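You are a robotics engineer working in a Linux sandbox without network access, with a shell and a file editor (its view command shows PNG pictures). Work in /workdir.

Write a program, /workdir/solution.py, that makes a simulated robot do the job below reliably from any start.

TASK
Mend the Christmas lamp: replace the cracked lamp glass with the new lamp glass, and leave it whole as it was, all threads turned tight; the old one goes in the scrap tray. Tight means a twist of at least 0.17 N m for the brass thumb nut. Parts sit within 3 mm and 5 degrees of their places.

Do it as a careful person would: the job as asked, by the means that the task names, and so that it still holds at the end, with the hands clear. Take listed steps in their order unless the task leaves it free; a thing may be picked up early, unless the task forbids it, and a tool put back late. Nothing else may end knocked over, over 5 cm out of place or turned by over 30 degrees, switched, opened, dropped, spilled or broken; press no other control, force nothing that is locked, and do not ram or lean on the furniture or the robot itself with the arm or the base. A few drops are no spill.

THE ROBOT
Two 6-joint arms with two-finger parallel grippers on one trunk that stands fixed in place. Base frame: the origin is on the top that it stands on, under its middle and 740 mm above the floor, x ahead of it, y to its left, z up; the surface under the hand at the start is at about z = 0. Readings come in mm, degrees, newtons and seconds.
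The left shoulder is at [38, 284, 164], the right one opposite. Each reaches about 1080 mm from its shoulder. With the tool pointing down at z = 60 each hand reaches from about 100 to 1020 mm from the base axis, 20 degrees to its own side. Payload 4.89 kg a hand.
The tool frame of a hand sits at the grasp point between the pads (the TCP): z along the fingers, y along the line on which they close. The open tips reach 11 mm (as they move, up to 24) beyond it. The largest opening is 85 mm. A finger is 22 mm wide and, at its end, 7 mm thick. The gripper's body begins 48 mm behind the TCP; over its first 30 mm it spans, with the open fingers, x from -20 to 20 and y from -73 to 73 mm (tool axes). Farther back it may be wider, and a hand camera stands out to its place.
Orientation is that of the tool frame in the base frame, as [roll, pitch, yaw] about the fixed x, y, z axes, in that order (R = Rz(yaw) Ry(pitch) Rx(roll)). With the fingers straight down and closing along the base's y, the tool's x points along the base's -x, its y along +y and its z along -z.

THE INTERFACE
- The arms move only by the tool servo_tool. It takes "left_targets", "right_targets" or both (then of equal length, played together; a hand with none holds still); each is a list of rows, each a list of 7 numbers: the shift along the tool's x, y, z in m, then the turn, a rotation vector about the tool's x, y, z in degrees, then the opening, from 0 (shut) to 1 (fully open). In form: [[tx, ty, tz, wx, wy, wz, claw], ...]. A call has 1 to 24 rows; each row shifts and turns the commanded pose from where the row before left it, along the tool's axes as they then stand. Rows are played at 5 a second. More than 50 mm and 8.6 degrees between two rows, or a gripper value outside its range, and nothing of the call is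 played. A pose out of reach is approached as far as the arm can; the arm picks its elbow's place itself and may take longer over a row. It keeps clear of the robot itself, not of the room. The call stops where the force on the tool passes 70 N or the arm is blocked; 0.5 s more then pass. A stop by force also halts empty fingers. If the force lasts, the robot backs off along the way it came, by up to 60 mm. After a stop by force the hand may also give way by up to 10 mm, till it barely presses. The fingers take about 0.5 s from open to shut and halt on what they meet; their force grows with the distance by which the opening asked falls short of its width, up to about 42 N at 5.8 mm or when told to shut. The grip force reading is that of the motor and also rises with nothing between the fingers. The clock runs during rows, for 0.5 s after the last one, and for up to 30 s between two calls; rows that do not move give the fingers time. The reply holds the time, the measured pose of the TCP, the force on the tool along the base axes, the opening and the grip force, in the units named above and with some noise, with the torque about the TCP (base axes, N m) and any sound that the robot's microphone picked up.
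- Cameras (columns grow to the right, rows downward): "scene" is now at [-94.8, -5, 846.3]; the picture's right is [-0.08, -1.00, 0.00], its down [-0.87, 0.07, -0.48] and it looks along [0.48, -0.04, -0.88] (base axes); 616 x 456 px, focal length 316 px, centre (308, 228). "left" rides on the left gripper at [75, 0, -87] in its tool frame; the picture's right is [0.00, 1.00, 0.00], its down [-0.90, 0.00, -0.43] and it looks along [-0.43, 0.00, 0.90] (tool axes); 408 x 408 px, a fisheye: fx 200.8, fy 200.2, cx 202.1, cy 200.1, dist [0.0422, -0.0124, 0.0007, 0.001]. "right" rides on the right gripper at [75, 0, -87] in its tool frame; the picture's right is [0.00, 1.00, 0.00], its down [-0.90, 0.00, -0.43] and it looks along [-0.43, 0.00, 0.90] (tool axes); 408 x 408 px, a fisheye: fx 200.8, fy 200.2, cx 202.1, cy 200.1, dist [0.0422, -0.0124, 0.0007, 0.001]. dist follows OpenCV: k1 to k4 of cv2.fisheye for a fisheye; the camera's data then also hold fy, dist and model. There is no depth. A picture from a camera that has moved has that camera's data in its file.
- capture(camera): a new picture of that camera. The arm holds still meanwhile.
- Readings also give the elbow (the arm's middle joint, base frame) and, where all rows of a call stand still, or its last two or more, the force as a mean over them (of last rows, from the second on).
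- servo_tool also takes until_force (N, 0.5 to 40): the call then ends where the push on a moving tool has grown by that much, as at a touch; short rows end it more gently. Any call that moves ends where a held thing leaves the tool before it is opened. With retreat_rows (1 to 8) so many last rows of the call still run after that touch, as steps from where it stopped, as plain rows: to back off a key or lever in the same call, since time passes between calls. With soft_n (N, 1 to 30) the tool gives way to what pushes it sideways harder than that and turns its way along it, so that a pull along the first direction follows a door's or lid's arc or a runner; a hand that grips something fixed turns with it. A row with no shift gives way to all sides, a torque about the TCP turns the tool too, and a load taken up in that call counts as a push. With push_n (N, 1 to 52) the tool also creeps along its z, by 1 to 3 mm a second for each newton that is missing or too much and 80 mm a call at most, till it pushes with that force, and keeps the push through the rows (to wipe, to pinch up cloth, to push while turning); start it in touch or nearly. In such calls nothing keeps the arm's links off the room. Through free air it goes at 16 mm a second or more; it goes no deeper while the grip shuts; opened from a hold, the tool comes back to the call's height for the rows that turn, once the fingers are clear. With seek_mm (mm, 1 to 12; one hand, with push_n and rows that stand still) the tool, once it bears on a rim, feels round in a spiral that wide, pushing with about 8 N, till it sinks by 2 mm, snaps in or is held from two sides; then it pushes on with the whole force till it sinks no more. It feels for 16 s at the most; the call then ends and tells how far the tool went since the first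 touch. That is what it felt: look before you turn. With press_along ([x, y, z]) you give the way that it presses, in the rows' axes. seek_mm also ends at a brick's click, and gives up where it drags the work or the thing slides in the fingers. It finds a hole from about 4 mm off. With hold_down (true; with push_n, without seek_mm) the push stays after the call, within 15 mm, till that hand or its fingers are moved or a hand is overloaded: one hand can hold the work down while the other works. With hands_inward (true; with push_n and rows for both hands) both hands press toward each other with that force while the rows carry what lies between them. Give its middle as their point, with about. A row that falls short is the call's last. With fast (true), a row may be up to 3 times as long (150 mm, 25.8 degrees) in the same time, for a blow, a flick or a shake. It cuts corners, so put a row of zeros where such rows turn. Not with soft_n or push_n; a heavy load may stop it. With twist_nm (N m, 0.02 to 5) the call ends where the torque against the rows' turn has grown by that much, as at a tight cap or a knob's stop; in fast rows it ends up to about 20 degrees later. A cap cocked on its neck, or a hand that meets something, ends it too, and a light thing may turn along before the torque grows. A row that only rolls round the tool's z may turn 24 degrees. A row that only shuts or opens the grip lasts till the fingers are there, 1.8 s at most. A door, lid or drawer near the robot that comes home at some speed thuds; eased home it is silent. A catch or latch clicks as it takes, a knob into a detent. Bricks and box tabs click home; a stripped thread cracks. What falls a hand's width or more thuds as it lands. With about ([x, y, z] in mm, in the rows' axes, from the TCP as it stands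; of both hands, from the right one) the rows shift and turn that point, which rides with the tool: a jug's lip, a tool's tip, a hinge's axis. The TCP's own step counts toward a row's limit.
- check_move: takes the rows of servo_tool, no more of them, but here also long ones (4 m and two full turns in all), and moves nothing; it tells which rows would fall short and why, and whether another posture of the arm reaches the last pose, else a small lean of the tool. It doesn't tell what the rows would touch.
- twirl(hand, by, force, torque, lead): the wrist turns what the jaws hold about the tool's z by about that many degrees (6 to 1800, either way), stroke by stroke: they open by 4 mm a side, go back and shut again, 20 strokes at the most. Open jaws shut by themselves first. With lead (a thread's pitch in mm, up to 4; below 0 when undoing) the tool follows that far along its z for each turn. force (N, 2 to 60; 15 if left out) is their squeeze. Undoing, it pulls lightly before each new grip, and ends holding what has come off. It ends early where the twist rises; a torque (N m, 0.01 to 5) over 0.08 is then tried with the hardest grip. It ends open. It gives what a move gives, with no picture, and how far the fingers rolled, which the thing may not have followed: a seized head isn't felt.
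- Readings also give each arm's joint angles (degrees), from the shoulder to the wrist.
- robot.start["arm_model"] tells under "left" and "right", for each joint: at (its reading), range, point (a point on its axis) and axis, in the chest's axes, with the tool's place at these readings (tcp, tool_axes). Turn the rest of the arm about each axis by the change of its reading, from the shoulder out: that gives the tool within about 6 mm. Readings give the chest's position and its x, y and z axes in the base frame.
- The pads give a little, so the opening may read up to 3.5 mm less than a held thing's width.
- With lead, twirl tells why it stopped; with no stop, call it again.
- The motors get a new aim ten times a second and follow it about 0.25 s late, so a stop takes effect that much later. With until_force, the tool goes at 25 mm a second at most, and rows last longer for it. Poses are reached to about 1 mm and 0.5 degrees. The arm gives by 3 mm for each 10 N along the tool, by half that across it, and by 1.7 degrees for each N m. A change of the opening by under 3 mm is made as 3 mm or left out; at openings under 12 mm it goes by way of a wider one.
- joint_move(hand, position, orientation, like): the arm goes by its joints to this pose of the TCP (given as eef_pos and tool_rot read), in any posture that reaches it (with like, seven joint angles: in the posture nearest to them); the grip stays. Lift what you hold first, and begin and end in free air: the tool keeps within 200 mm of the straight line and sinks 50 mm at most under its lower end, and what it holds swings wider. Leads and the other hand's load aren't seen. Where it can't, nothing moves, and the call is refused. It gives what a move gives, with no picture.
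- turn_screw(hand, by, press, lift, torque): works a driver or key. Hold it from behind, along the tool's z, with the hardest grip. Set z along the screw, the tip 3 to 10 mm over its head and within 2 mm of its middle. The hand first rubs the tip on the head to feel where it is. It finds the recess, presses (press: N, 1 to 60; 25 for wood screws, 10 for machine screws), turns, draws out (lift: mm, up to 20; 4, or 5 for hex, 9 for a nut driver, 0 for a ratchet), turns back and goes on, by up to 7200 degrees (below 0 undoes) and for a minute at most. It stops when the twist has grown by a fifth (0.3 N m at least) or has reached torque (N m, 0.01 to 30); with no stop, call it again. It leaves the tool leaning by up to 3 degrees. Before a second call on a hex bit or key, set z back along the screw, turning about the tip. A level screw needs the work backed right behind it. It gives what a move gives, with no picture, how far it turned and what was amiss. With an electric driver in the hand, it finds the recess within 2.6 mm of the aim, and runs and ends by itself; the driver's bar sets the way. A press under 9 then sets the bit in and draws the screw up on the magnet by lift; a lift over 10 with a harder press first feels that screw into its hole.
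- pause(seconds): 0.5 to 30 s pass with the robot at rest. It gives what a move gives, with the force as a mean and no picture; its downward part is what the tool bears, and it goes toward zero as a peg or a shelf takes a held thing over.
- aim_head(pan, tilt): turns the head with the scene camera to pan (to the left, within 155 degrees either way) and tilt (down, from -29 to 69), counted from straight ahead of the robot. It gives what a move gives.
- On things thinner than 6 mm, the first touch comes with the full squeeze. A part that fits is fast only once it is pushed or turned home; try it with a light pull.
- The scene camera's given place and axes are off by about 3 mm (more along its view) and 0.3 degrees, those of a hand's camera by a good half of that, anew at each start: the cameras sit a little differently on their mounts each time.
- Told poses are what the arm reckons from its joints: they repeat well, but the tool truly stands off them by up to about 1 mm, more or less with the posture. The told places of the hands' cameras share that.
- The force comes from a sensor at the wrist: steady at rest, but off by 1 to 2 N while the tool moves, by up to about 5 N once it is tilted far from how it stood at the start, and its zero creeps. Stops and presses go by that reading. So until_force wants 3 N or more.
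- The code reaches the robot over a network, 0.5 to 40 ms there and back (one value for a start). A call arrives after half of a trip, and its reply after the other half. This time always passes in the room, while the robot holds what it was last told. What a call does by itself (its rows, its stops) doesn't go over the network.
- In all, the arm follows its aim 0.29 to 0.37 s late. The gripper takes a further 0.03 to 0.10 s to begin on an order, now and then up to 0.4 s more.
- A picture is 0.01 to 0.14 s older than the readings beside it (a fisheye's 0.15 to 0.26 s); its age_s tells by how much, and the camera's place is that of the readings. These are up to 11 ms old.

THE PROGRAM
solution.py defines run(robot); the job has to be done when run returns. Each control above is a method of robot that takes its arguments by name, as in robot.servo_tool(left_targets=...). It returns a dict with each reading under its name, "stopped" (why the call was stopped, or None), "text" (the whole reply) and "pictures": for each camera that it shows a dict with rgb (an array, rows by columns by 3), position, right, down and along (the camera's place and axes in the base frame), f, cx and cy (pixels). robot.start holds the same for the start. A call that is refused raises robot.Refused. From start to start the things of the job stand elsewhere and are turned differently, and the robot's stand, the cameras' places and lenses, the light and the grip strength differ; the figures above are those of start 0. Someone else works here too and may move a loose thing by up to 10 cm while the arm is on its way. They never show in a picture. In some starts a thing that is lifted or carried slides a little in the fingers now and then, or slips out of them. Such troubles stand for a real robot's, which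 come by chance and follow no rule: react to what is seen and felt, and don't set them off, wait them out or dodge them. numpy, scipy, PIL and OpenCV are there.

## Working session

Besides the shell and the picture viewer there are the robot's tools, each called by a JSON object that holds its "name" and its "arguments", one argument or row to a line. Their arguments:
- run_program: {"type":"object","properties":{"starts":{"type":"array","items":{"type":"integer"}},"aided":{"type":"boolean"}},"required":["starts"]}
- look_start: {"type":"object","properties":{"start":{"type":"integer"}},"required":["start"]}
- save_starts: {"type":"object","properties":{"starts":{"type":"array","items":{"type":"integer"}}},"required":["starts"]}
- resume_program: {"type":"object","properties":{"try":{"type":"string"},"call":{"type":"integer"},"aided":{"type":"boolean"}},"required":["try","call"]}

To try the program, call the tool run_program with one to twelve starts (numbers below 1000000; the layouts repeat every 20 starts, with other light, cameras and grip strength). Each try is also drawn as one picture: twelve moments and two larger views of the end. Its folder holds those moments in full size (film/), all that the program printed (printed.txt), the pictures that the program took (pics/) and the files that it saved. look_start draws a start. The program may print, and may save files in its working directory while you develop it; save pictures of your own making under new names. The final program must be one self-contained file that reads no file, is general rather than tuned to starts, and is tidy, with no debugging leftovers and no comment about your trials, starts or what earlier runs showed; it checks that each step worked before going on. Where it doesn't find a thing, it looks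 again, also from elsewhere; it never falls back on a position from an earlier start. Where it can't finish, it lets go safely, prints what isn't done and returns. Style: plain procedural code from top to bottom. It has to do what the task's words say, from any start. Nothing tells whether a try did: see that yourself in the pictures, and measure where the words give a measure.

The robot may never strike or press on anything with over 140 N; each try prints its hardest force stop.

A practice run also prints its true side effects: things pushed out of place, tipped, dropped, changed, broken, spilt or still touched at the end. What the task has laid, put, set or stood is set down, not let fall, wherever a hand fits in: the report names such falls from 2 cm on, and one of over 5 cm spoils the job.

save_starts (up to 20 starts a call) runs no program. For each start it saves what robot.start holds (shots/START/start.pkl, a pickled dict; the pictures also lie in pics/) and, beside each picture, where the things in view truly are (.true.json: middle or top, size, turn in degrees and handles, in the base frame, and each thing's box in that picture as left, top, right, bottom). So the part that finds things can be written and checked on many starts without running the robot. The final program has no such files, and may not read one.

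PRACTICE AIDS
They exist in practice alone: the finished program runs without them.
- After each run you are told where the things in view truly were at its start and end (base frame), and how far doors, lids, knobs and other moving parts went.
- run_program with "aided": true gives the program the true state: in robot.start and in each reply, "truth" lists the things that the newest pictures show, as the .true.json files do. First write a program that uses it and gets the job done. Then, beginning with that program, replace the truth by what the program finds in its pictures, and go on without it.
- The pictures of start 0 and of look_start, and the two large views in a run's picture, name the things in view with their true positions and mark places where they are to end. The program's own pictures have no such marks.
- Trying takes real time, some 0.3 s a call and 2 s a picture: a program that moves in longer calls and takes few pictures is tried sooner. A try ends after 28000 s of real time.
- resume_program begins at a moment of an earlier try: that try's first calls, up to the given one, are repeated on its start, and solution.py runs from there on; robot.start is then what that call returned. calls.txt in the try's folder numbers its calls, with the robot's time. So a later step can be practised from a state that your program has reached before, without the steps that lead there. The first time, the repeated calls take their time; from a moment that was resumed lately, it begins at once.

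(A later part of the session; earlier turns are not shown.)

View /workdir/pics/a.png

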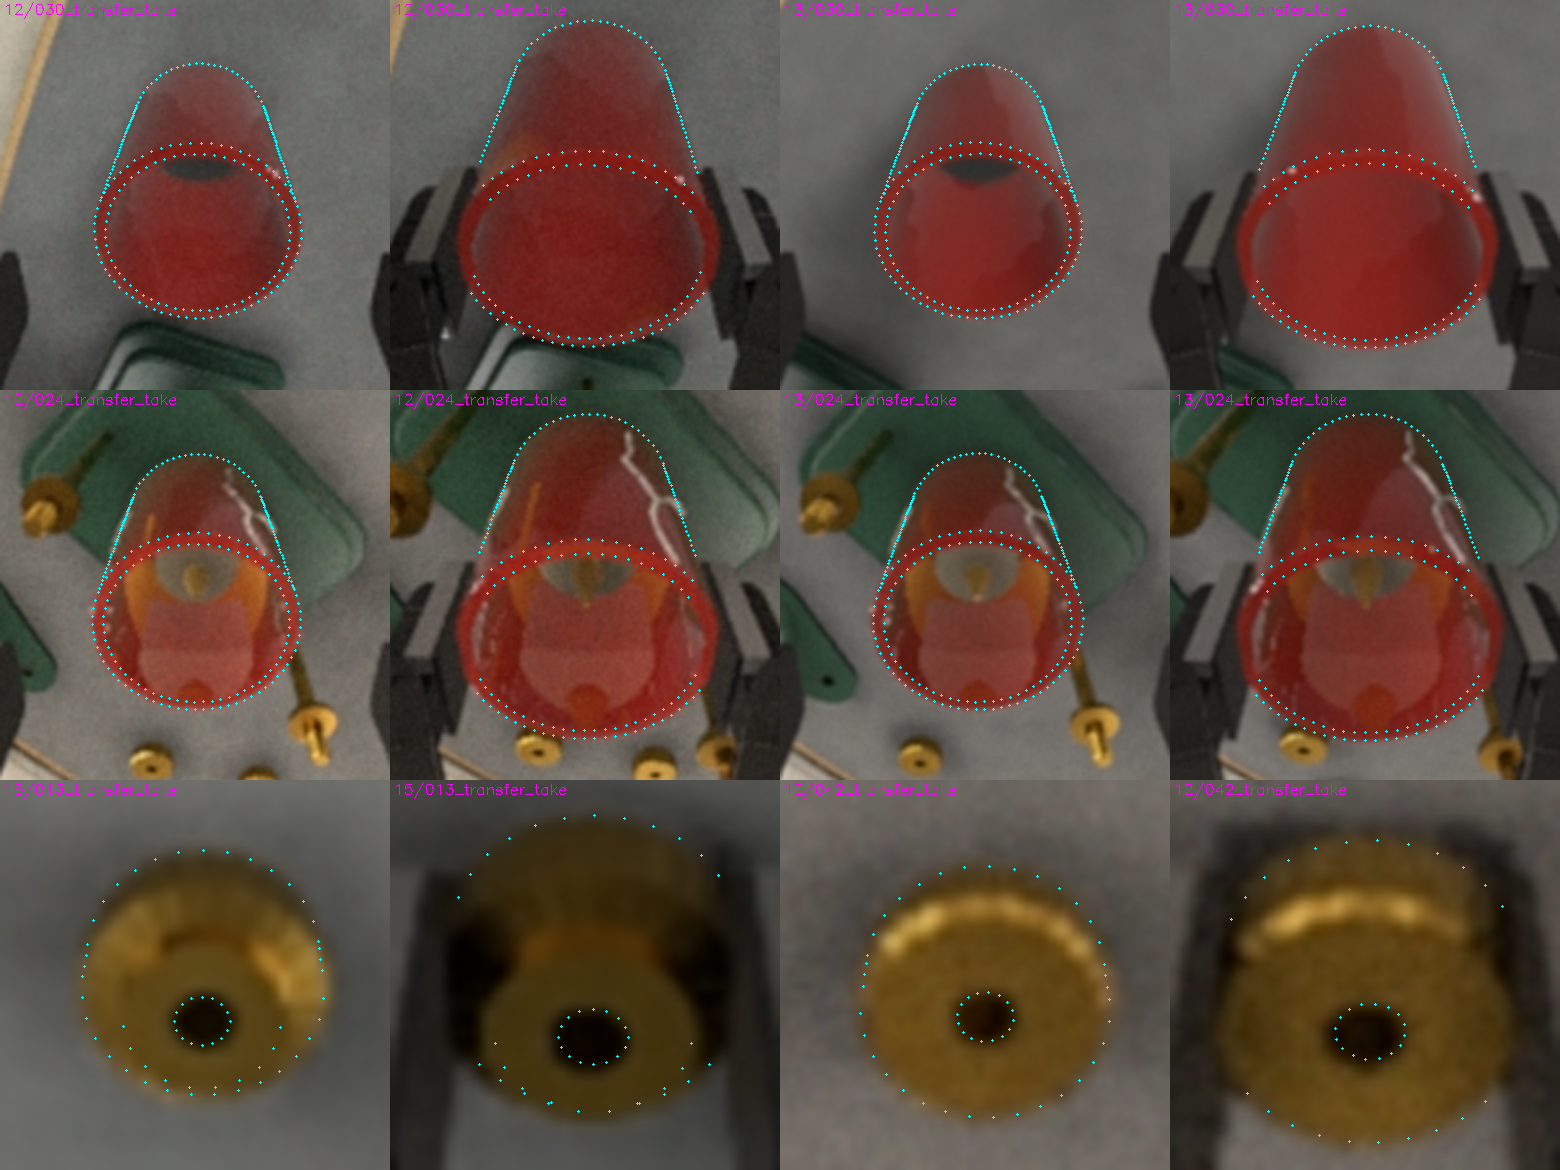

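```bash
cd /workdir && wc -l dev/core.py && cat dev/core.py | sed -n 1,420p
```

```text
900 dev/core.py
"""Mends the Christmas lamp: nuts and roof off, cracked glass into the tray, new glass in, roof and nuts back on.

Lengths are in mm and angles in degrees. A frame is a pair (origin, axes) in the robot's base frame;
a thing's origin is the middle of its underside, and the lamp's x axis runs through its two posts.
"""
import cv2
import numpy as np
from scipy.ndimage import map_coordinates
from scipy.spatial.transform import Rotation


# ---------------------------------------------------------------- geometry

UP = np.array([0.0, 0.0, 1.0])
FINGERS_DOWN = np.diag([-1.0, 1.0, -1.0])
RAYS = np.array([(np.cos(a), np.sin(a)) for a in np.radians(np.arange(0, 360, 7.5))])
FACES = np.vstack([np.c_[RAYS, np.zeros(len(RAYS))], UP, -UP])


def rotation(x=0.0, y=0.0, z=0.0):
    return Rotation.from_rotvec([x, y, z], degrees=True).as_matrix()


def yaw_of(axes):
    return np.degrees(np.arctan2(-axes[0, 1], axes[1, 1]))


def tilt_of(axes):
    return np.degrees(np.arccos(min(abs(axes[2, 2]), 1.0)))


def wrapped(angle, period=360):
    return (angle + period / 2) % period - period / 2


def placed(frame, points):
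    return frame[0] + np.asarray(points, float) @ frame[1].T


def joined(frame, inner):
    return placed(frame, inner[0]), frame[1] @ inner[1]


def inverse(frame):
    return -frame[0] @ frame[1], frame[1].T


def nudged(frame, change):
    return joined(frame, (change[:3], rotation(*change[3:6])))


def moved(frame, change):
    return frame[0] + change[:3], rotation(*change[3:6]) @ frame[1]


def raised(frame, height):
    return frame[0] + height * UP, frame[1]


def apart(a, b):
    return np.linalg.norm((a[0] - b[0])[:2])


def square(reach, step):
    ticks = np.arange(-(reach // step), reach // step + 1) * step
    return np.array([(x, y, 0) for x in ticks for y in ticks], float)


def solid(discs, low, high, edges=''):
    """An upright prism over the hull of some discs (x, y, radius); edges names those that show well in pictures."""
    discs = np.array(discs, float)
    reach = discs[:, :2] @ RAYS.T + discs[:, 2:]
    outer = discs[reach.argmax(0)]
    corners = (outer[:, :2] + outer[:, 2:] * RAYS)[[*range(len(RAYS)), 0]]
    along = np.r_[0, np.cumsum(np.linalg.norm(np.diff(corners, axis=0), axis=1))]
    steps = np.linspace(0, along[-1], int(np.clip(along[-1] / 2.5, 16, 90)), endpoint=False)
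    rim = np.c_[np.interp(steps, along, corners[:, 0]), np.interp(steps, along, corners[:, 1])]
    outward = (np.roll(rim, -1, 0) - np.roll(rim, 1, 0))[:, ::-1] * [1, -1]
    outward /= np.linalg.norm(outward, axis=1, keepdims=True)
    return dict(reach=reach.max(0), rim=rim, outward=outward, low=low, high=high, edges=edges)


def rod(x, radius, low, high, edges=''):
    return solid([(x, 0, radius)], low, high, edges)


def slab(length, width, corner, low, high, edges=''):
    discs = [(i * (length / 2 - corner), j * (width / 2 - corner), corner) for i in (-1, 1) for j in (-1, 1)]
    return solid(discs, low, high, edges)


def shifted(shape, x, z):
    return [dict(s, reach=s['reach'] + x * RAYS[:, 0], rim=s['rim'] + [x, 0], low=s['low'] + z, high=s['high'] + z)
            for s in shape]


def band(s, offset, heights, count):
    """Points round a solid, so far outside its rim."""
    pick = np.linspace(0, len(s['rim']), count, endpoint=False).astype(int)
    return np.vstack([np.c_[s['rim'][pick] + offset * s['outward'][pick], np.full(count, z)] for z in heights])


def outside(s, points):
    """How far points lie outside a solid, seen from above."""
    return (points[..., :2] @ RAYS.T - s['reach']).max(-1)


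# ---------------------------------------------------------------- the things and their measures

BOARD_TOP = 9.0
POSTS = (-50, 50)
TIGHT = 0.26          # N m; well over the 0.17 asked, for the wrist's reading is noisy

NUT = [rod(0, 12.4, 6, 14, 'top side foot'), rod(0, 7.8, 0, 6, 'foot'), rod(0, 2.75, 0, 15, 'ring')]
ROOF = [solid([(-49.4, 0, 16), (0, 0, 32.7), (49.4, 0, 16)], 2, 4.8, 'top foot'), rod(0, 22, 0, 15),
        rod(0, 10.5, 24, 37.4, 'top')]
GLASS = [rod(0, 28, 0, 85, 'ring top side foot'), rod(0, 25, 0, 85, 'ring')]
FOOT = [slab(146.4, 97.2, 20, 2, 10.5, 'top foot'), slab(134, 84, 12, 10, 22),
        rod(0, 23.5, 22, 27, 'top foot'), rod(0, 14, 27, 69)]
FOOT += [s for x in POSTS for s in (rod(x, 3, 22, 104), rod(x, 7.5, 104, 107, 'ring'), rod(x, 3, 107, 122, 'top'))]
TRAY = [slab(130, 130, 10, 0, 20, 'ring')]
BOARD = [slab(660, 320, 2, -9, 0)]

# tint, on, off: the colour that marks a kind of thing, and points that should and should not show it.
# grasp: the TCP's height over a part's underside; width, wide, tight: the opening on it, round it and asked to hold it.
KINDS = {
    'nut': dict(shape=NUT, tint='brass', on=band(NUT[0], -4, [13], 12), off=band(NUT[0], 9, [9], 12), step=4, period=0,
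                grasp=28, width=24.5, wide=38, tight=17, aside=(130, 90), gap=8, slide=1, thread=6),
    'roof': dict(shape=ROOF, tint='green', on=band(ROOF[0], -6, [5], 24), off=band(ROOF[0], 8, [3], 24), step=7, period=180,
                 grasp=46, width=22, wide=42, tight=14, aside=(130, -45), gap=19, slide=8, thread=0),
    'glass': dict(shape=GLASS, tint='red', on=band(GLASS[0], -2, [10, 45, 85], 10), off=band(GLASS[0], 12, [0, 85], 10),
                  step=7, period=0,
                  grasp=81, width=56, wide=85, tight=51, aside=(60, 220), gap=12, slide=8, thread=0),
    'lamp': dict(shape=FOOT, tint='green', on=band(FOOT[0], -10, [15], 24), off=band(FOOT[0], 11, [8], 24), step=9, period=180),
    'tray': dict(shape=TRAY, tint='edge', on=band(TRAY[0], -3, [18], 32), off=band(TRAY[0], 16, [10], 32), step=6, period=90),
    'board': dict(shape=BOARD, tint='grey', on=band(BOARD[0], -22, [0], 30), off=band(BOARD[0], 14, [0], 30), step=14, period=180),
}
# The parts' places on the lamp: along its x, and over its underside.
SEATS = {'first nut': (POSTS[0], 112), 'second nut': (POSTS[1], 112), 'roof': (0, 107),
         'cracked glass': (0, 22), 'new glass': (0, 22)}
# Shifts and turns, from its seat, with which a part is offered to it.
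TRIES = [(0, 0, 0)] + [(*(r * RAYS[k]), turn * (-1) ** n) for r, turn, step in ((1.1, 0.3, 8), (2.2, 0.6, 6))
                       for n, k in enumerate(range(0, 48, step))]
SIDE = {'right': 1, 'left': -1}

robot = None
now = {}          # the latest readings
claw = {}         # hand: the opening asked of it
mount = {}        # hand: its camera's frame in the tool's
where = {}        # thing: its frame when last seen or set down
fitted = set()    # the parts that are on the lamp
held = {}         # hand: (part, the part's frame in the tool's)


class Unfinished(Exception):
    """A step cannot be done."""


class Dropped(Exception):
    """The part has left the fingers."""


def kind_of(name):
    return KINDS[name.split()[-1]]


def seat_of(name):
    x, z = SEATS[name]
    return joined(where['lamp'], (np.array([x, 0.0, z]), np.eye(3)))


def shape_of(name, edged=()):
    """A thing's solids. The lamp's take in the parts on it, which have some play and so give no edges unless named."""
    shape = list(kind_of(name)['shape'])
    for part in sorted(fitted) if name == 'lamp' else ():
        solids = shifted(kind_of(part)['shape'], *SEATS[part])
        shape += solids if part in edged else [dict(s, edges='') for s in solids]
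    return shape


def standing(but=()):
    """The things that stand about by themselves."""
    in_hand = [name for name, _ in held.values()]
    return [name for name in where if name not in ('board', *fitted, *in_hand, *but)]


# ---------------------------------------------------------------- pictures

def project(view, points, shift=np.zeros(6)):
    eye, axes = nudged(view['frame'], shift)
    x, y, z = np.moveaxis((points - eye) @ axes, -1, 0)
    if view.get('model') == 'fisheye':
        off = np.maximum(np.hypot(x, y), 1e-9)
        angle = np.arctan2(off, z)
        scale = angle * np.polyval([*view['dist'][::-1], 1], angle ** 2) / off
    else:
        scale = 1 / np.maximum(z, 1)
    return np.stack([view['cx'] + view['f'] * scale * x, view['cy'] + view.get('fy', view['f']) * scale * y], -1) - 0.5


def sample(image, pixels):
    return map_coordinates(image, pixels.reshape(-1, 2).T[::-1], order=1).reshape(pixels.shape[:-1])


def masked(view, bodies):
    """The view without what some convex bodies, each given by points, cover."""
    clear = view['clear'].copy()
    for points in bodies:
        cv2.fillConvexPoly(clear, cv2.convexHull(np.round(project(view, points)).astype(np.int32)), 0)
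    return dict(view, clear=clear)


def bodies_of(shape, frame):
    return [placed(frame, band(s, 1.5, [s['low'], s['high']], 16)) for s in shape]


def gripper_boxes(opening):
    """The corners of the fingers, their links and the palm, in the tool's frame."""
    half, tip = opening / 2, np.interp(opening, [0, 40, 60, 85], [25, 23, 20, 12])
    boxes = ((12, half, half + 9, -15, tip), (10, half + 5, half + 18, -20, tip - 12),
             (15, half + 2, half + 35, -50, -22), (22, 0, 45, -80, -48))
    return np.array([[(i * x, side * y, z) for i in (-1, 1) for y in (inner, outer) for z in (back, front)]
                     for x, inner, outer, back, front in boxes for side in (-1, 1)])


def camera_of(picture):
    axes = np.array([picture['right'], picture['down'], picture['along']]).T
    return np.array(picture['position'], float), Rotation.from_matrix(axes).as_matrix()


def prepare(picture, hand=None):
    """A view: a picture with its camera's frame, its usable pixels and its colours, balanced on the board's grey."""
    rgb = cv2.GaussianBlur(picture['rgb'].astype(np.float32), (0, 0), 0.6)
    view = dict(picture, frame=camera_of(picture), clear=np.ones(rgb.shape[:2], np.float32))
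    if hand:
        rows, columns = np.indices(rgb.shape[:2])
        view['clear'][np.hypot(columns - view['cx'], rows - view['cy']) > 212] = 0
        view['frame'] = joined(tool_of(hand), mount[hand])
        view = masked(view, placed(tool_of(hand), gripper_boxes(now[hand + '_opening'])))
    board = where.get('board', (np.array([330, 0, BOARD_TOP]), rotation(z=90)))
    ground = project(view, placed(board, square(300, 15) * [1, 0.45, 0]))
    colours = np.stack([sample(rgb[..., k], ground) for k in range(3)], 1)[sample(view['clear'], ground) > 0.9]
    greys = colours[np.ptp(colours, axis=1) < 0.3 * colours.max(1)]
    r, g, b = np.moveaxis(rgb / (np.median(greys, axis=0) if len(greys) > 20 else rgb.mean()), -1, 0)
    light, warm, yellow = (r + g + b) / 3, (r - g) / (r + g + 0.15), (g - b) / (g + b + 0.15)
    coloured = 12 * np.hypot(warm, yellow)
    tints = dict(green=(-warm - 0.03) / 0.08, red=(warm - 0.1 - 0.5 * np.maximum(yellow, 0)) / 0.1,
                 brass=np.minimum(yellow - 0.17, warm + 0.03) / 0.12, grey=(1.4 - light) / 0.2 - coloured,
                 edge=cv2.morphologyEx(light, cv2.MORPH_GRADIENT, np.ones((3, 3))) / 0.25 - 0.2 - coloured)
    view.update({name: np.clip(tint, 0, 1) for name, tint in tints.items()})
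    view['layers'] = 0.7 * light, 1.2 * (r - g), 1.2 * (g - b)
    return view


def share(view, tint, points):
    """How much of a tint each set of points shows; hidden points count against it once they are many."""
    pixels = project(view, points)
    clear = sample(view['clear'], pixels)
    return (sample(view[tint], pixels) * clear).sum(-1) / np.maximum(clear.sum(-1), 0.6 * clear.shape[-1])


def match(view, kind, points, yaws):
    """For each yaw and point, how well the colours fit a thing of that kind standing there."""
    return np.array([share(view, kind['tint'], points[:, None] + kind['on'] @ rotation(z=yaw).T)
                     - share(view, kind['tint'], points[:, None] + kind['off'] @ rotation(z=yaw).T) for yaw in yaws])


def scan(view, kind, points):
    """The frames, near some of the points, at which the colours fit a kind of thing; the best comes first."""
    yaws = np.arange(0, kind['period'] or 1, 10)
    scores = match(view, kind, points, yaws)
    best, found = scores.max(0), []
    while len(found) < 5 and best.max() > 0.35:
        k = best.argmax()
        best[np.linalg.norm(points - points[k], axis=1) < 5 * kind['step']] = 0
        near = points[k] + square(kind['step'], kind['step'] / 4)
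        turns = yaws[scores[:, k].argmax()] + np.arange(-6, 7, 2 if kind['period'] else 99)
        fine = match(view, kind, near, turns)
        weight = np.exp((fine - fine.max()) / 0.02)
        weight /= weight.sum()
        found.append((fine.max(), (weight.sum(0) @ near, rotation(z=weight.sum(1) @ turns))))
    return [frame for score, frame in sorted(found, key=lambda f: -f[0]) if score > 0.55]


def hidden(s, points, eye):
    """Which points a solid hides from an eye."""
    way = (np.r_[s['reach'] - 0.4, s['high'], -s['low']] - points @ FACES.T) / ((eye - points) @ FACES.T + 1e-9)
    inward = (eye - points) @ FACES.T + 1e-9 < 0
    return np.where(inward, way, 0.002).max(1) < np.where(inward, 1, way).min(1)


def contour(shape, eye):
    """The points of a shape's edges that an eye sees, with their tangents."""
    points, tangents = [], []
    for s in shape:
        rim, flat = s['rim'], np.zeros(len(s['rim']))
        facing = ((eye[:2] - rim) * s['outward']).sum(1)
        for edge, z, over in (('top', s['high'], eye[2] - s['high']), ('foot', s['low'], s['low'] - eye[2])):
            ring = 'ring' in s['edges'] and over > 0.3 * np.linalg.norm(eye)
            keep = ring | (edge in s['edges']) & ((facing > 0) != (over > 0))
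            points.append(np.c_[rim, flat + z][keep])
            tangents.append(np.c_[-s['outward'][:, 1], s['outward'][:, 0], flat][keep])
        heights = np.arange(s['low'] + 1.5, s['high'] - 1, 2.5)
        for k in np.nonzero(facing * np.roll(facing, 1) < 0)[0] if 'side' in s['edges'] else ():
            graze = rim[k] + facing[k] / (facing[k] - facing[k - 1]) * (rim[k - 1] - rim[k])
            points.append(np.c_[np.tile(graze, (len(heights), 1)), heights])
            tangents.append(np.tile(np.sign(facing[k]) * UP, (len(heights), 1)))
    points, tangents = np.vstack(points), np.vstack(tangents)
    seen = ~np.any([hidden(s, points, eye) for s in shape], axis=0)
    return points[seen], tangents[seen]


def find_edges(view, shape, frame, shift, span):
    """Looks across a shape's edges, within span pixels: their points, normals, the pixels found and their weights."""
    points, tangents = contour(shape, placed(inverse(frame), nudged(view['frame'], shift)[0]))
    pixels = project(view, placed(frame, points), shift)
    clear = sample(view['clear'], pixels) > 0.9
    points, tangents, pixels = points[clear], tangents[clear], pixels[clear]
    way = project(view, placed(frame, points + 0.1 * tangents), shift) - pixels
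    normals = way[:, ::-1] * [-1, 1] / np.linalg.norm(way, axis=1, keepdims=True)
    steps = np.arange(-span - 1.25, span + 1.26, 0.25)
    profile = np.array([sample(layer, pixels[:, None] + steps[:, None] * normals[:, None]) for layer in view['layers']])
    slope = np.linalg.norm(profile[..., 8:] - profile[..., :-8], axis=0)
    steps, inner = steps[5:-5], slope[:, 1:-1]
    peaks = inner * (inner >= slope[:, :-2]) * (inner > slope[:, 2:])
    best = (peaks * np.exp(-0.5 * (steps / span) ** 2)).argmax(1)
    weights = np.clip((peaks[np.arange(len(points)), best] - 0.03) / 0.12, 0, 1)
    return points, normals, pixels + steps[best, None] * normals, weights


def edge_misses(views, found, frame, change):
    return np.concatenate([((project(view, placed(moved(frame, change), points), change[6:]) - pixels) * normals).sum(1)
                           for view, (points, normals, pixels, _) in zip(views, found)])


def fit(views, shape, frame, spread):
    """Moves a shape onto the edges in some views.

    spread says how far it may well shift and turn along the base's axes and, after these six, the camera along its own.
    Returns the frame, the share of its edges found in the poorest view, and the camera's shift."""
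    spread = np.r_[spread, np.zeros(12 - len(spread))]
    free, change = np.nonzero(spread)[0], np.zeros(12)
    for span in (6, 4, 3, 2.5, 2, 2):
        found = [find_edges(view, shape, moved(frame, change), change[6:], span) for view in views]
        weights = np.concatenate([f[3] for f in found])
        if min(len(f[3]) for f in found) < 12:
            return frame, 0.0, change[6:]
        miss = edge_misses(views, found, frame, change)
        slopes = np.array([edge_misses(views, found, frame, change + 0.01 * np.eye(12)[k]) - miss for k in free]).T / 0.01
        step = np.zeros(len(free))
        for _ in range(6):
            trust = weights / (1 + ((miss + slopes @ step) / (0.25 * span)) ** 2)
            step = -np.linalg.solve(slopes.T @ (slopes * trust[:, None]) + np.diag(spread[free] ** -2.0),
                                    slopes.T @ (trust * miss) + change[free] / spread[free] ** 2)
        change[free] += step
    met = np.split((abs(miss + slopes @ step) < 1) & (weights > 0.2), np.cumsum([len(f[3]) for f in found])[:-1])
    return moved(frame, change), min(part.mean() for part in met), change[6:]


def locate(views, name, frame):
    """Fits a thing at the height and lean that it had, unless another clearly fits better; returns frame and quality."""
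    turn = 5 if kind_of(name)['period'] else 0
    level, quality, _ = fit(views, shape_of(name), frame, [5, 5, 0, 0, 0, turn])
    if name in SEATS:
        loose, better, _ = fit(views, shape_of(name), frame, [5, 5, 3, 3, 3, turn])
        if better > quality + 0.1:
            return loose, better
    return level, quality


# ---------------------------------------------------------------- the arms

def tool_of(hand):
    return np.array(now[hand + '_eef_pos'], float), Rotation.from_euler('xyz', now[hand + '_tool_rot'], degrees=True).as_matrix()


def pointing_down(point, yaw):
    return np.array(point, float), rotation(z=yaw) @ FINGERS_DOWN


def wrist_of(hand):
    return now[hand + '_joint angles'][6]


def from_base(hand, point):
    return point[:2] - robot.start['arm_model'][hand]['point'][0][:2]


def middle_yaw(hand, point):
    """The tool's yaw at a point with the wrist in the middle of its range."""
    x, y = from_base(hand, point)
    return np.degrees(np.arctan2(y, x) - SIDE[hand] * np.arcsin(min(133 / np.hypot(x, y), 1)))


def wrist_at(hand, tool):
    return SIDE[hand] * wrapped(middle_yaw(hand, tool[0]) - yaw_of(tool[1]))


def holds(hand, name):
    return abs(now[hand + '_opening'] - kind_of(name)['width']) < 2.5


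def servo(hand, rows, **options):
    """Plays rows of shifts and turns; returns why they were stopped, if they were."""
    rows = [[*(float(v) / 1000 for v in row[:3]), *map(float, row[3:]), claw[hand] / 85] for row in rows]
    for first in range(0, len(rows), 24):
        now.update(robot.servo_tool(**{hand + '_targets': rows[first:first + 24]}, **options))
        if hand in held and not holds(hand, held[hand][0]):
            name, hold = held.pop(hand)
            point, axes = joined(tool_of(hand), hold)
            where[name] = np.array([*point[:2], BOARD_TOP]), rotation(z=yaw_of(axes))
            now.update(robot.pause(seconds=1.5))
            raise Dropped(name)
        if now['stopped']:
            break
    return now['stopped']


def grip(hand, opening):
    claw[hand] = opening
```

```bash
cd /workdir && cat dev/core.py | sed -n 420,1000p
```

```text
    claw[hand] = opening
    servo(hand, np.zeros((2, 6)))


def move(hand, goal, step=40.0, **options):
    """Goes straight to a pose, turning the way that the wrist's range allows."""
    point, axes = tool_of(hand)
    yaws = [middle_yaw(hand, tool[0]) - SIDE[hand] * wrist_at(hand, tool) for tool in ((point, axes), goal)]
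    leans = [Rotation.from_matrix(FINGERS_DOWN @ rotation(z=-yaw) @ a).as_rotvec(degrees=True)
             for yaw, a in zip(yaws, (axes, goal[1]))]
    turn = abs(yaws[1] - yaws[0]) + np.linalg.norm(leans[1] - leans[0])
    count = int(max(np.linalg.norm(goal[0] - point) / step, turn / 8.2)) + 1
    rows = []
    for yaw, lean in zip(np.linspace(*yaws, count + 1)[1:], np.linspace(*leans, count + 1)[1:]):
        after = rotation(z=yaw) @ FINGERS_DOWN @ rotation(*lean)
        rows.append([*((goal[0] - point) @ axes / count), *Rotation.from_matrix(axes.T @ after).as_rotvec(degrees=True)])
        axes = after
    return servo(hand, rows, **options)


def roll(hand, angle, sink=0.0, step=24.0, **options):
    """Turns the tool about its own axis, clockwise from above, after a row that gives the fingers time."""
    count = int(abs(angle) / step) + 1
    return servo(hand, [np.zeros(6)] + [[0, 0, sink / count, 0, 0, angle / count]] * count, **options)


def safe_height(hand):
    """The TCP's height from which the fingers, and what they hold, pass over everything."""
    tops = [where[name][0][2] + max(s['high'] for s in shape_of(name)) for name in standing()]
    return max(tops, default=250) + 20 + (kind_of(held[hand][0])['grasp'] if hand in held else 25)


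def travel(hand, goal):
    """Goes to a pose by way of free air."""
    point, axes = tool_of(hand)
    height = safe_height(hand)
    ways = [(np.array([*point[:2], height]), axes)] if point[2] < height - 3 else []
    ways += [(np.array([*goal[0][:2], height]), goal[1])] if goal[0][2] < height - 3 else []
    for way in ways + [goal]:
        if move(hand, way):
            raise Unfinished('the %s arm was stopped on its way: %s' % (hand, now['stopped']))


def come_over(hand, goal, gap):
    """Closes in exactly over a pose; the arm takes up small corrections only along with a longer step."""
    for height in (10, 5, 0, 4, 0, 4, 0):
        move(hand, raised(goal, gap + height))
        if height == 0 and apart(tool_of(hand), goal) < 0.4:
            break


def lower(hand, goal, beyond, step, force=4):
    """Goes down by feel to a pose, or so far beyond it; returns how far over the pose it ended."""
    point, axes = tool_of(hand)
    count = int((point[2] - goal[0][2] + beyond) / step) + 1
    way = -(point[2] - goal[0][2] + beyond) * UP @ axes / count
    servo(hand, [[*way, 0, 0, 0]] * count, until_force=force)
    return tool_of(hand)[0][2] - goal[0][2]


def rise(hand, height, step=40.0, **options):
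    return move(hand, raised(tool_of(hand), height), step, **options)


def park(hand):
    travel(hand, pointing_down([360, -460 * SIDE[hand], 350], 0))


def clearance(points, but=()):
    """How near some points come to the things that stand about."""
    least = np.inf
    for name in standing(but):
        local = placed(inverse(where[name]), points)
        for s in shape_of(name):
            least = min(least, np.maximum(outside(s, local), local[:, 2] - s['high']).min())
    return least


def hand_points(opening):
    """Points on the fingers, the wrist and the camera, in the tool's frame."""
    wrist = np.c_[42 * RAYS[::4], np.full(12, -78)]
    camera = [(x, y, -68) for x in (50, 75, 98) for y in (-22, 0, 22)]
    return np.vstack([gripper_boxes(opening).reshape(-1, 3), wrist, camera])


def best_pose(hand, name, poses, but=()):
    """Of some poses of the tool at a part, one that leaves room round the open hand and needs little turning."""
    points = hand_points(kind_of(name)['wide'])
    poses = [tool for tool in poses if abs(wrist_at(hand, tool)) < 162]
    merits = [min(clearance(placed(tool, points), (name, *but)), 14) - 0.01 * abs(wrist_at(hand, tool) - wrist_of(hand))
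              for tool in poses]
    return poses[int(np.argmax(merits))]


def grasp_pose(hand, name):
    """The roof is taken along its length, so that the camera sees both its ends; round parts any way round."""
    kind, (point, axes) = kind_of(name), where[name]
    yaws = yaw_of(axes) + 90 + np.arange(0, 360, kind['period'] or 15)
    return best_pose(hand, name, [pointing_down(point + kind['grasp'] * axes[:, 2], yaw) for yaw in yaws])


def release_pose(hand, place, but=()):
    """The pose of the tool that brings the part in the hand to a place."""
    name, hold = held[hand]
    yaws = np.arange(0, 360, 360 if kind_of(name)['period'] else 15)
    poses = [joined((place[0], place[1] @ rotation(z=yaw)), inverse(hold)) for yaw in yaws]
    return best_pose(hand, name, poses, but) if len(poses) > 1 else poses[0]


# ---------------------------------------------------------------- finding things

def look(hand):
    """A view from a hand that has come to rest; pictures are a little older than the readings."""
    servo(hand, np.zeros((1, 6)))
    return prepare(robot.capture(camera=hand)['pictures'][hand], hand)


def look_down_on(hand, point, yaw, extra=0):
    """A view from straight above a point, without what the hand holds."""
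    tool = pointing_down([*point[:2], safe_height(hand) + extra], yaw)
    travel(hand, (placed(tool, [-75, 0, 0]), tool[1]))
    view = look(hand)
    if hand in held:
        name, hold = held[hand]
        view = masked(view, bodies_of(shape_of(name), joined(tool_of(hand), hold)))
    return view


def ground_near(point, reach, step):
    """Places near a point, on the board or just off it, but not behind it, where the leaflet shows pictures of the parts."""
    points = np.array([*point[:2], BOARD_TOP]) + square(reach, step)
    across = placed(inverse(where['board']), points)[:, 1] * np.sign(where['board'][1][0, 1])
    return points[(across < 160) & (outside(BOARD[0], placed(inverse(where['board']), points)) < 110)]


def on_lamp(name):
    return name in SEATS and apart(where[name], seat_of(name)) < 20


def spot(view, name, reach):
    """Looks for a thing within reach of its last place, and notes where it is; returns whether it was found."""
    kind, last = kind_of(name), where[name]
    twins = [other for other in standing([name]) if kind_of(other) is kind]
    guesses = [raised(seat_of(name), lift) for lift in (0, 6, 14)] if on_lamp(name) else [last]
    for searched in (False, True):
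        if searched:
            guesses = scan(view, kind, ground_near(last[0], reach, kind['step']))
            guesses.sort(key=lambda frame: apart(frame, last))
        for guess in guesses:
            frame, quality = locate([view], name, guess)
            colour = share(view, kind['tint'], placed(frame, kind['on']))
            if quality > max(0.55, 1.1 - colour) and colour > 0.25 and all(apart(frame, where[twin]) > 15 for twin in twins):
                turn = wrapped(yaw_of(frame[1]) - yaw_of(last[1]), kind['period']) if kind['period'] else 0
                where[name] = frame[0], frame[1] @ rotation(z=yaw_of(last[1]) + turn - yaw_of(frame[1]))
                return True
    return False


def find(hand, name, yaw):
    """Finds a thing from above, or else from higher up and other sides; returns the view that shows it."""
    for turn, extra, reach in ((0, 0, 130), (0, 0, 130), (90, 60, 200), (-90, 60, 200), (180, 130, 400), (0, 130, 400)):
        last = where[name]
        middle = middle_yaw(hand, last[0])
        view = look_down_on(hand, last[0], middle + np.clip(wrapped(yaw + turn - middle), -150, 150), extra)
        if spot(view, name, reach):
            if apart(where[name], last) > 25 or extra:
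                view = look_down_on(hand, where[name][0], yaw)
                if not spot(view, name, 40):
                    continue
            return view
    raise Unfinished('the %s cannot be found' % name)


def survey():
    """Finds the board and what stands on it, roughly, with the head's camera."""
    picture = robot.start['pictures']['scene']
    for tilt in (60, 68, 50, None):
        for name in ('board', 'lamp', 'tray', 'new glass'):
            if name not in where and (name == 'board' or 'board' in where):
                step = kind_of(name)['step']
                points = (np.array([350, 0, BOARD_TOP]) + square(220, step) if name == 'board'
                          else ground_near(where['board'][0], 360, step))
                frames = scan(prepare(picture), kind_of(name), points)
                where.update({name: frames[0]} if frames else {})
        if len(where) == 4:
            break
        if tilt is None:
            raise Unfinished('the lamp, the tray and the new glass cannot all be found')
        park('right')
        park('left')
        now.update(robot.aim_head(pan=0, tilt=tilt))
        now.update(robot.pause(seconds=0.5))
        picture = robot.capture(camera='scene')['pictures']['scene']
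    point, axes = where['lamp']
    where['lamp'] = point, rotation(z=90 + wrapped(yaw_of(axes) - 90, 180))
    fitted.update(('first nut', 'second nut', 'roof', 'cracked glass'))


def calibrate(hand):
    """Learns how a hand's camera sits from views of the whole lamp from four sides."""
    for _ in range(3):
        first = -90 * SIDE[hand] + wrapped(yaw_of(where['lamp'][1]), 90)
        views = [find(hand, 'lamp', first)]
        for turn, extra in ((90, 0), (180, 40), (270, 0)):
            point, yaw = where['lamp'][0], first + turn * SIDE[hand]
            if extra:
                views.append(look_down_on(hand, point, yaw, extra))
            else:
                travel(hand, pointing_down([*point[:2], safe_height(hand)], yaw))
                views.append(look(hand))
        shape = shape_of('lamp', edged=('first nut', 'second nut', 'roof'))
        frame, quality, shift = fit(views, shape, where['lamp'], [5, 5, 0, 0, 0, 3, 2, 2, 2, 0.25, 0.25, 0.25])
        if quality > 0.6:
            where['lamp'], mount[hand] = frame, nudged(mount[hand], shift)
            return
    raise Unfinished('the lamp does not look as it should')


def see_hold(hand):
    """Measures how the part sits in the fingers; returns how far it has slid, or infinity if it cannot be made out."""
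    name, hold = held[hand]
    view, tool = look(hand), tool_of(hand)
    frame, quality = locate([view], name, joined(tool, hold))
    if quality < 0.55:
        return np.inf
    held[hand] = name, joined(inverse(tool), frame)
    return np.linalg.norm(held[hand][1][0] - hold[0])


# ---------------------------------------------------------------- taking and setting down

def take(hand, name):
    """Finds a part and grips it, until it is seen between the fingers."""
    kind = kind_of(name)
    for _ in range(8):
        claw[hand] = kind['wide']
        if name in fitted:
            above = find(hand, 'lamp', yaw_of(where['lamp'][1]) - 90)
            where[name] = seat_of(name)
        else:
            above = find(hand, name, yaw_of(grasp_pose(hand, name)[1]))
        for other in standing([name, 'lamp']):
            spot(above, other, 110)
        tool = grasp_pose(hand, name)
        travel(hand, raised(tool, 35))
        frame, quality = locate([above, look(hand)], name, where[name])
        if quality < 0.55:
            continue
        where[name] = frame
        tool = frame[0] + kind['grasp'] * frame[1][:, 2], tool[1]
        come_over(hand, tool, 15)
        if lower(hand, tool, 0, 4, 6) < 2:
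            grip(hand, kind['tight'])
            if holds(hand, name):
                held[hand] = name, joined(inverse(tool_of(hand)), frame)
                if see_hold(hand) < 3:
                    fitted.discard(name)
                    return
                del held[hand]
            grip(hand, kind['wide'])
    raise Unfinished('the %s cannot be gripped' % name)


def let_go(hand):
    name, hold = held.pop(hand)
    point, axes = joined(tool_of(hand), hold)
    where[name] = point, rotation(z=yaw_of(axes))
    grip(hand, kind_of(name)['wide'])
    rise(hand, 35)


def free_place(hand):
    """A place on the board, near the hand, with room for the part in it and for the hand."""
    name, hold = held[hand]
    kind, axes = kind_of(name), rotation(z=yaw_of(where['lamp'][1]))
    footprint = np.vstack([band(kind['shape'][0], 0, [0], 16), np.zeros(3)])
    best, choice = -np.inf, None
    for point in placed(where['board'], square(300, 20) * [1, 0.5, 0]):
        inside = -outside(BOARD[0], placed(inverse(where['board']), placed((point, axes), footprint))).max()
        room = min(clearance(placed((point, axes), footprint)), 2 * inside, 40)
        merit = room - 0.1 * np.linalg.norm((point - where['lamp'][0])[:2] - kind['aside'])
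        if merit > best:
            best, choice = merit, (np.array([*point[:2], BOARD_TOP]), axes)
    return choice


def set_down(hand, place, but=()):
    """Sets the part down, unless it meets something too early; returns whether it did."""
    tool = release_pose(hand, place, but)
    travel(hand, raised(tool, 22))
    unsure = see_hold(hand) > 1
    tool = joined(place, inverse(held[hand][1])) if kind_of(held[hand][0])['period'] else tool
    if lower(hand, tool, 10, 2) > (14 if unsure else 5):
        return False
    name = held[hand][0]
    let_go(hand)
    where[name] = np.array([*where[name][0][:2], place[0][2]]), where[name][1]
    return True


def put_aside(hand):
    """Sets the part down on a free place of the board."""
    place = free_place(hand)
    view = look_down_on(hand, place[0], yaw_of(release_pose(hand, place)[1]))
    for other in standing(['lamp']):
        spot(view, other, 110)
    return set_down(hand, free_place(hand))


def put_in_tray(hand):
    name = held[hand][0]
    find(hand, 'tray', yaw_of(tool_of(hand)[1]))
    if not set_down(hand, raised(where['tray'], 4), ['tray']):
        return False
    find(hand, name, yaw_of(tool_of(hand)[1]))
    return apart(where[name], where['tray']) < 35


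def seating_pose(hand, place, yaw):
    """The upright pose of the tool, or the leaning one for a part held aslant, that brings the part to a place."""
    name, hold = held[hand]
    if kind_of(name)['period']:
        yaw = yaw_of(joined(place, inverse(hold))[1])
    axes = pointing_down(place[0], yaw)[1]
    if tilt_of(hold[1]) > 2:
        axes = Rotation.align_vectors([UP], [axes @ hold[1][:, 2]])[0].as_matrix() @ axes
    return place[0] - axes @ hold[0], axes


def put_on_lamp(hand):
    """Brings the part onto its seat, trying round about where it does not go down at once; returns whether it sits."""
    name = held[hand][0]
    kind = kind_of(name)
    yaw = yaw_of(release_pose(hand, seat_of(name))[1])
    find(hand, 'lamp', yaw)
    place = raised(seat_of(name), kind['thread'])
    travel(hand, raised(seating_pose(hand, place, yaw), kind['gap'] + 10))
    for dx, dy, turn in TRIES:
        if see_hold(hand) > kind['slide']:
            put_aside(hand)
            return False
        tool = seating_pose(hand, nudged(place, [dx, dy, 0, 0, 0, turn]), yaw)
        come_over(hand, tool, kind['gap'])
        if lower(hand, tool, 3, 1.2) < 2:
            break
        rise(hand, kind['gap'])
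    else:
        put_aside(hand)
        return False
    if kind['thread']:
        del held[hand]
        screw_tight(hand, name)
    else:
        let_go(hand)
        frame, quality = locate([look(hand)], name, seat_of(name))
    fitted.add(name)
    return True


def transfer(hand, name, put):
    """Takes a part and puts it somewhere; takes it anew whenever it slips out or did not get there."""
    for _ in range(8):
        try:
            if hand not in held:
                take(hand, name)
                if kind_of(name)['thread'] and on_lamp(name):
                    unscrew(hand)
            if put(hand):
                return
        except Dropped:
            print('The %s slipped out of the fingers; taking it again.' % name)
    raise Unfinished('the %s cannot be put in its place' % name)


# ---------------------------------------------------------------- the nuts

WRIST_END = 165
NUT_FREE, NUT_LIGHT = 33, 21    # openings: just clear of a nut, and holding it lightly


def twist_of(hand):
    return now[hand + '_wrist_torque'][2]


def wind_back(hand, wrist, height):
    """Turns the open fingers round the nut to a wrist angle, and brings them to a height."""
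    claw[hand] = NUT_FREE
    roll(hand, wrist - wrist_of(hand), np.clip(tool_of(hand)[0][2] - height, -1.5, 1.5))


def unscrew(hand):
    """Turns the nut in the fingers off its post, and lifts it clear."""
    name, _ = held.pop(hand)
    nut = kind_of(name)
    home = seat_of(name)[0][2] + nut['grasp']
    turned = 360 * (where[name][0][2] - seat_of(name)[0][2])
    for stroke in range(12):
        wind_back(hand, WRIST_END, home + min(turned / 360, nut['thread']))
        start = wrist_of(hand)
        if stroke == 0:
            grip(hand, 0)
            roll(hand, -30, step=5)
        claw[hand] = NUT_LIGHT
        angle = wrist_of(hand) + WRIST_END
        roll(hand, -angle, -angle / 360)
        if not holds(hand, name):
            raise Dropped(name)
        turned += start - wrist_of(hand)
        if turned > 360 * nut['thread'] + 90:
            where[name] = raised(seat_of(name), nut['thread'])
            grip(hand, nut['tight'])
            held[hand] = name, ((tool_of(hand)[0][2] - where[name][0][2]) * UP, FINGERS_DOWN)
            if not rise(hand, 7, 1.5, until_force=3):
                return
            del held[hand]
    raise Unfinished('the %s does not come off' % name)


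def screw_tight(hand, name):
    """Runs a nut down from the start of its thread, and tightens it by the wrist's torque."""
    home = seat_of(name)[0][2] + KINDS['nut']['grasp']
    turned = 0.0
    for _ in range(16):
        claw[hand] = NUT_LIGHT
        start = wrist_of(hand)
        quick = np.clip(360 * KINDS['nut']['thread'] - 80 - turned, 0, WRIST_END - start)
        snug = quick > 5 and roll(hand, quick, quick / 360, twist_nm=0.12)
        rest = WRIST_END - wrist_of(hand)
        if not snug and rest > 20:
            snug = roll(hand, rest, rest / 360, step=6, twist_nm=0.1)
        turned += wrist_of(hand) - start
        height = home + max(KINDS['nut']['thread'] - turned / 360, 0)
        if snug:
            wind_back(hand, min(wrist_of(hand), 90) - 10, height)
            slack = twist_of(hand)
            grip(hand, 0)
            twists = []
            while len(twists) < 16 and not (len(twists) > 1 and min(twists[-2:]) > TIGHT - 0.03 and twists[-1] > TIGHT):
                servo(hand, [[0, 0, 0, 0, 0, 2.5]])
                twists.append(twist_of(hand) - slack)
            if twists[-1] > TIGHT:
                grip(hand, KINDS['nut']['wide'])
                rise(hand, 45)
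                return
        wind_back(hand, -WRIST_END, height)
    raise Unfinished('the %s does not get tight' % name)


# ---------------------------------------------------------------- the job

def mend():
    survey()
    park('right')
    calibrate('left')
    park('left')
    calibrate('right')
    for nut in ('first nut', 'second nut'):
        transfer('right', nut, put_aside)
    transfer('right', 'roof', put_aside)
    transfer('right', 'cracked glass', put_in_tray)
    park('right')
    transfer('left', 'new glass', put_on_lamp)
    park('left')
    transfer('right', 'roof', put_on_lamp)
    for nut in ('first nut', 'second nut'):
        transfer('right', nut, put_on_lamp)
    find('right', 'lamp', 0)
    park('right')


def run(the_robot):
    global robot
    robot = the_robot
    now.update(robot.start)
    for hand in SIDE:
        claw[hand] = 85
        mount[hand] = joined(inverse(tool_of(hand)), camera_of(robot.start['pictures'][hand]))
    try:
        mend()
    except (Unfinished, robot.Refused) as trouble:
        print('Not done:', trouble)
```

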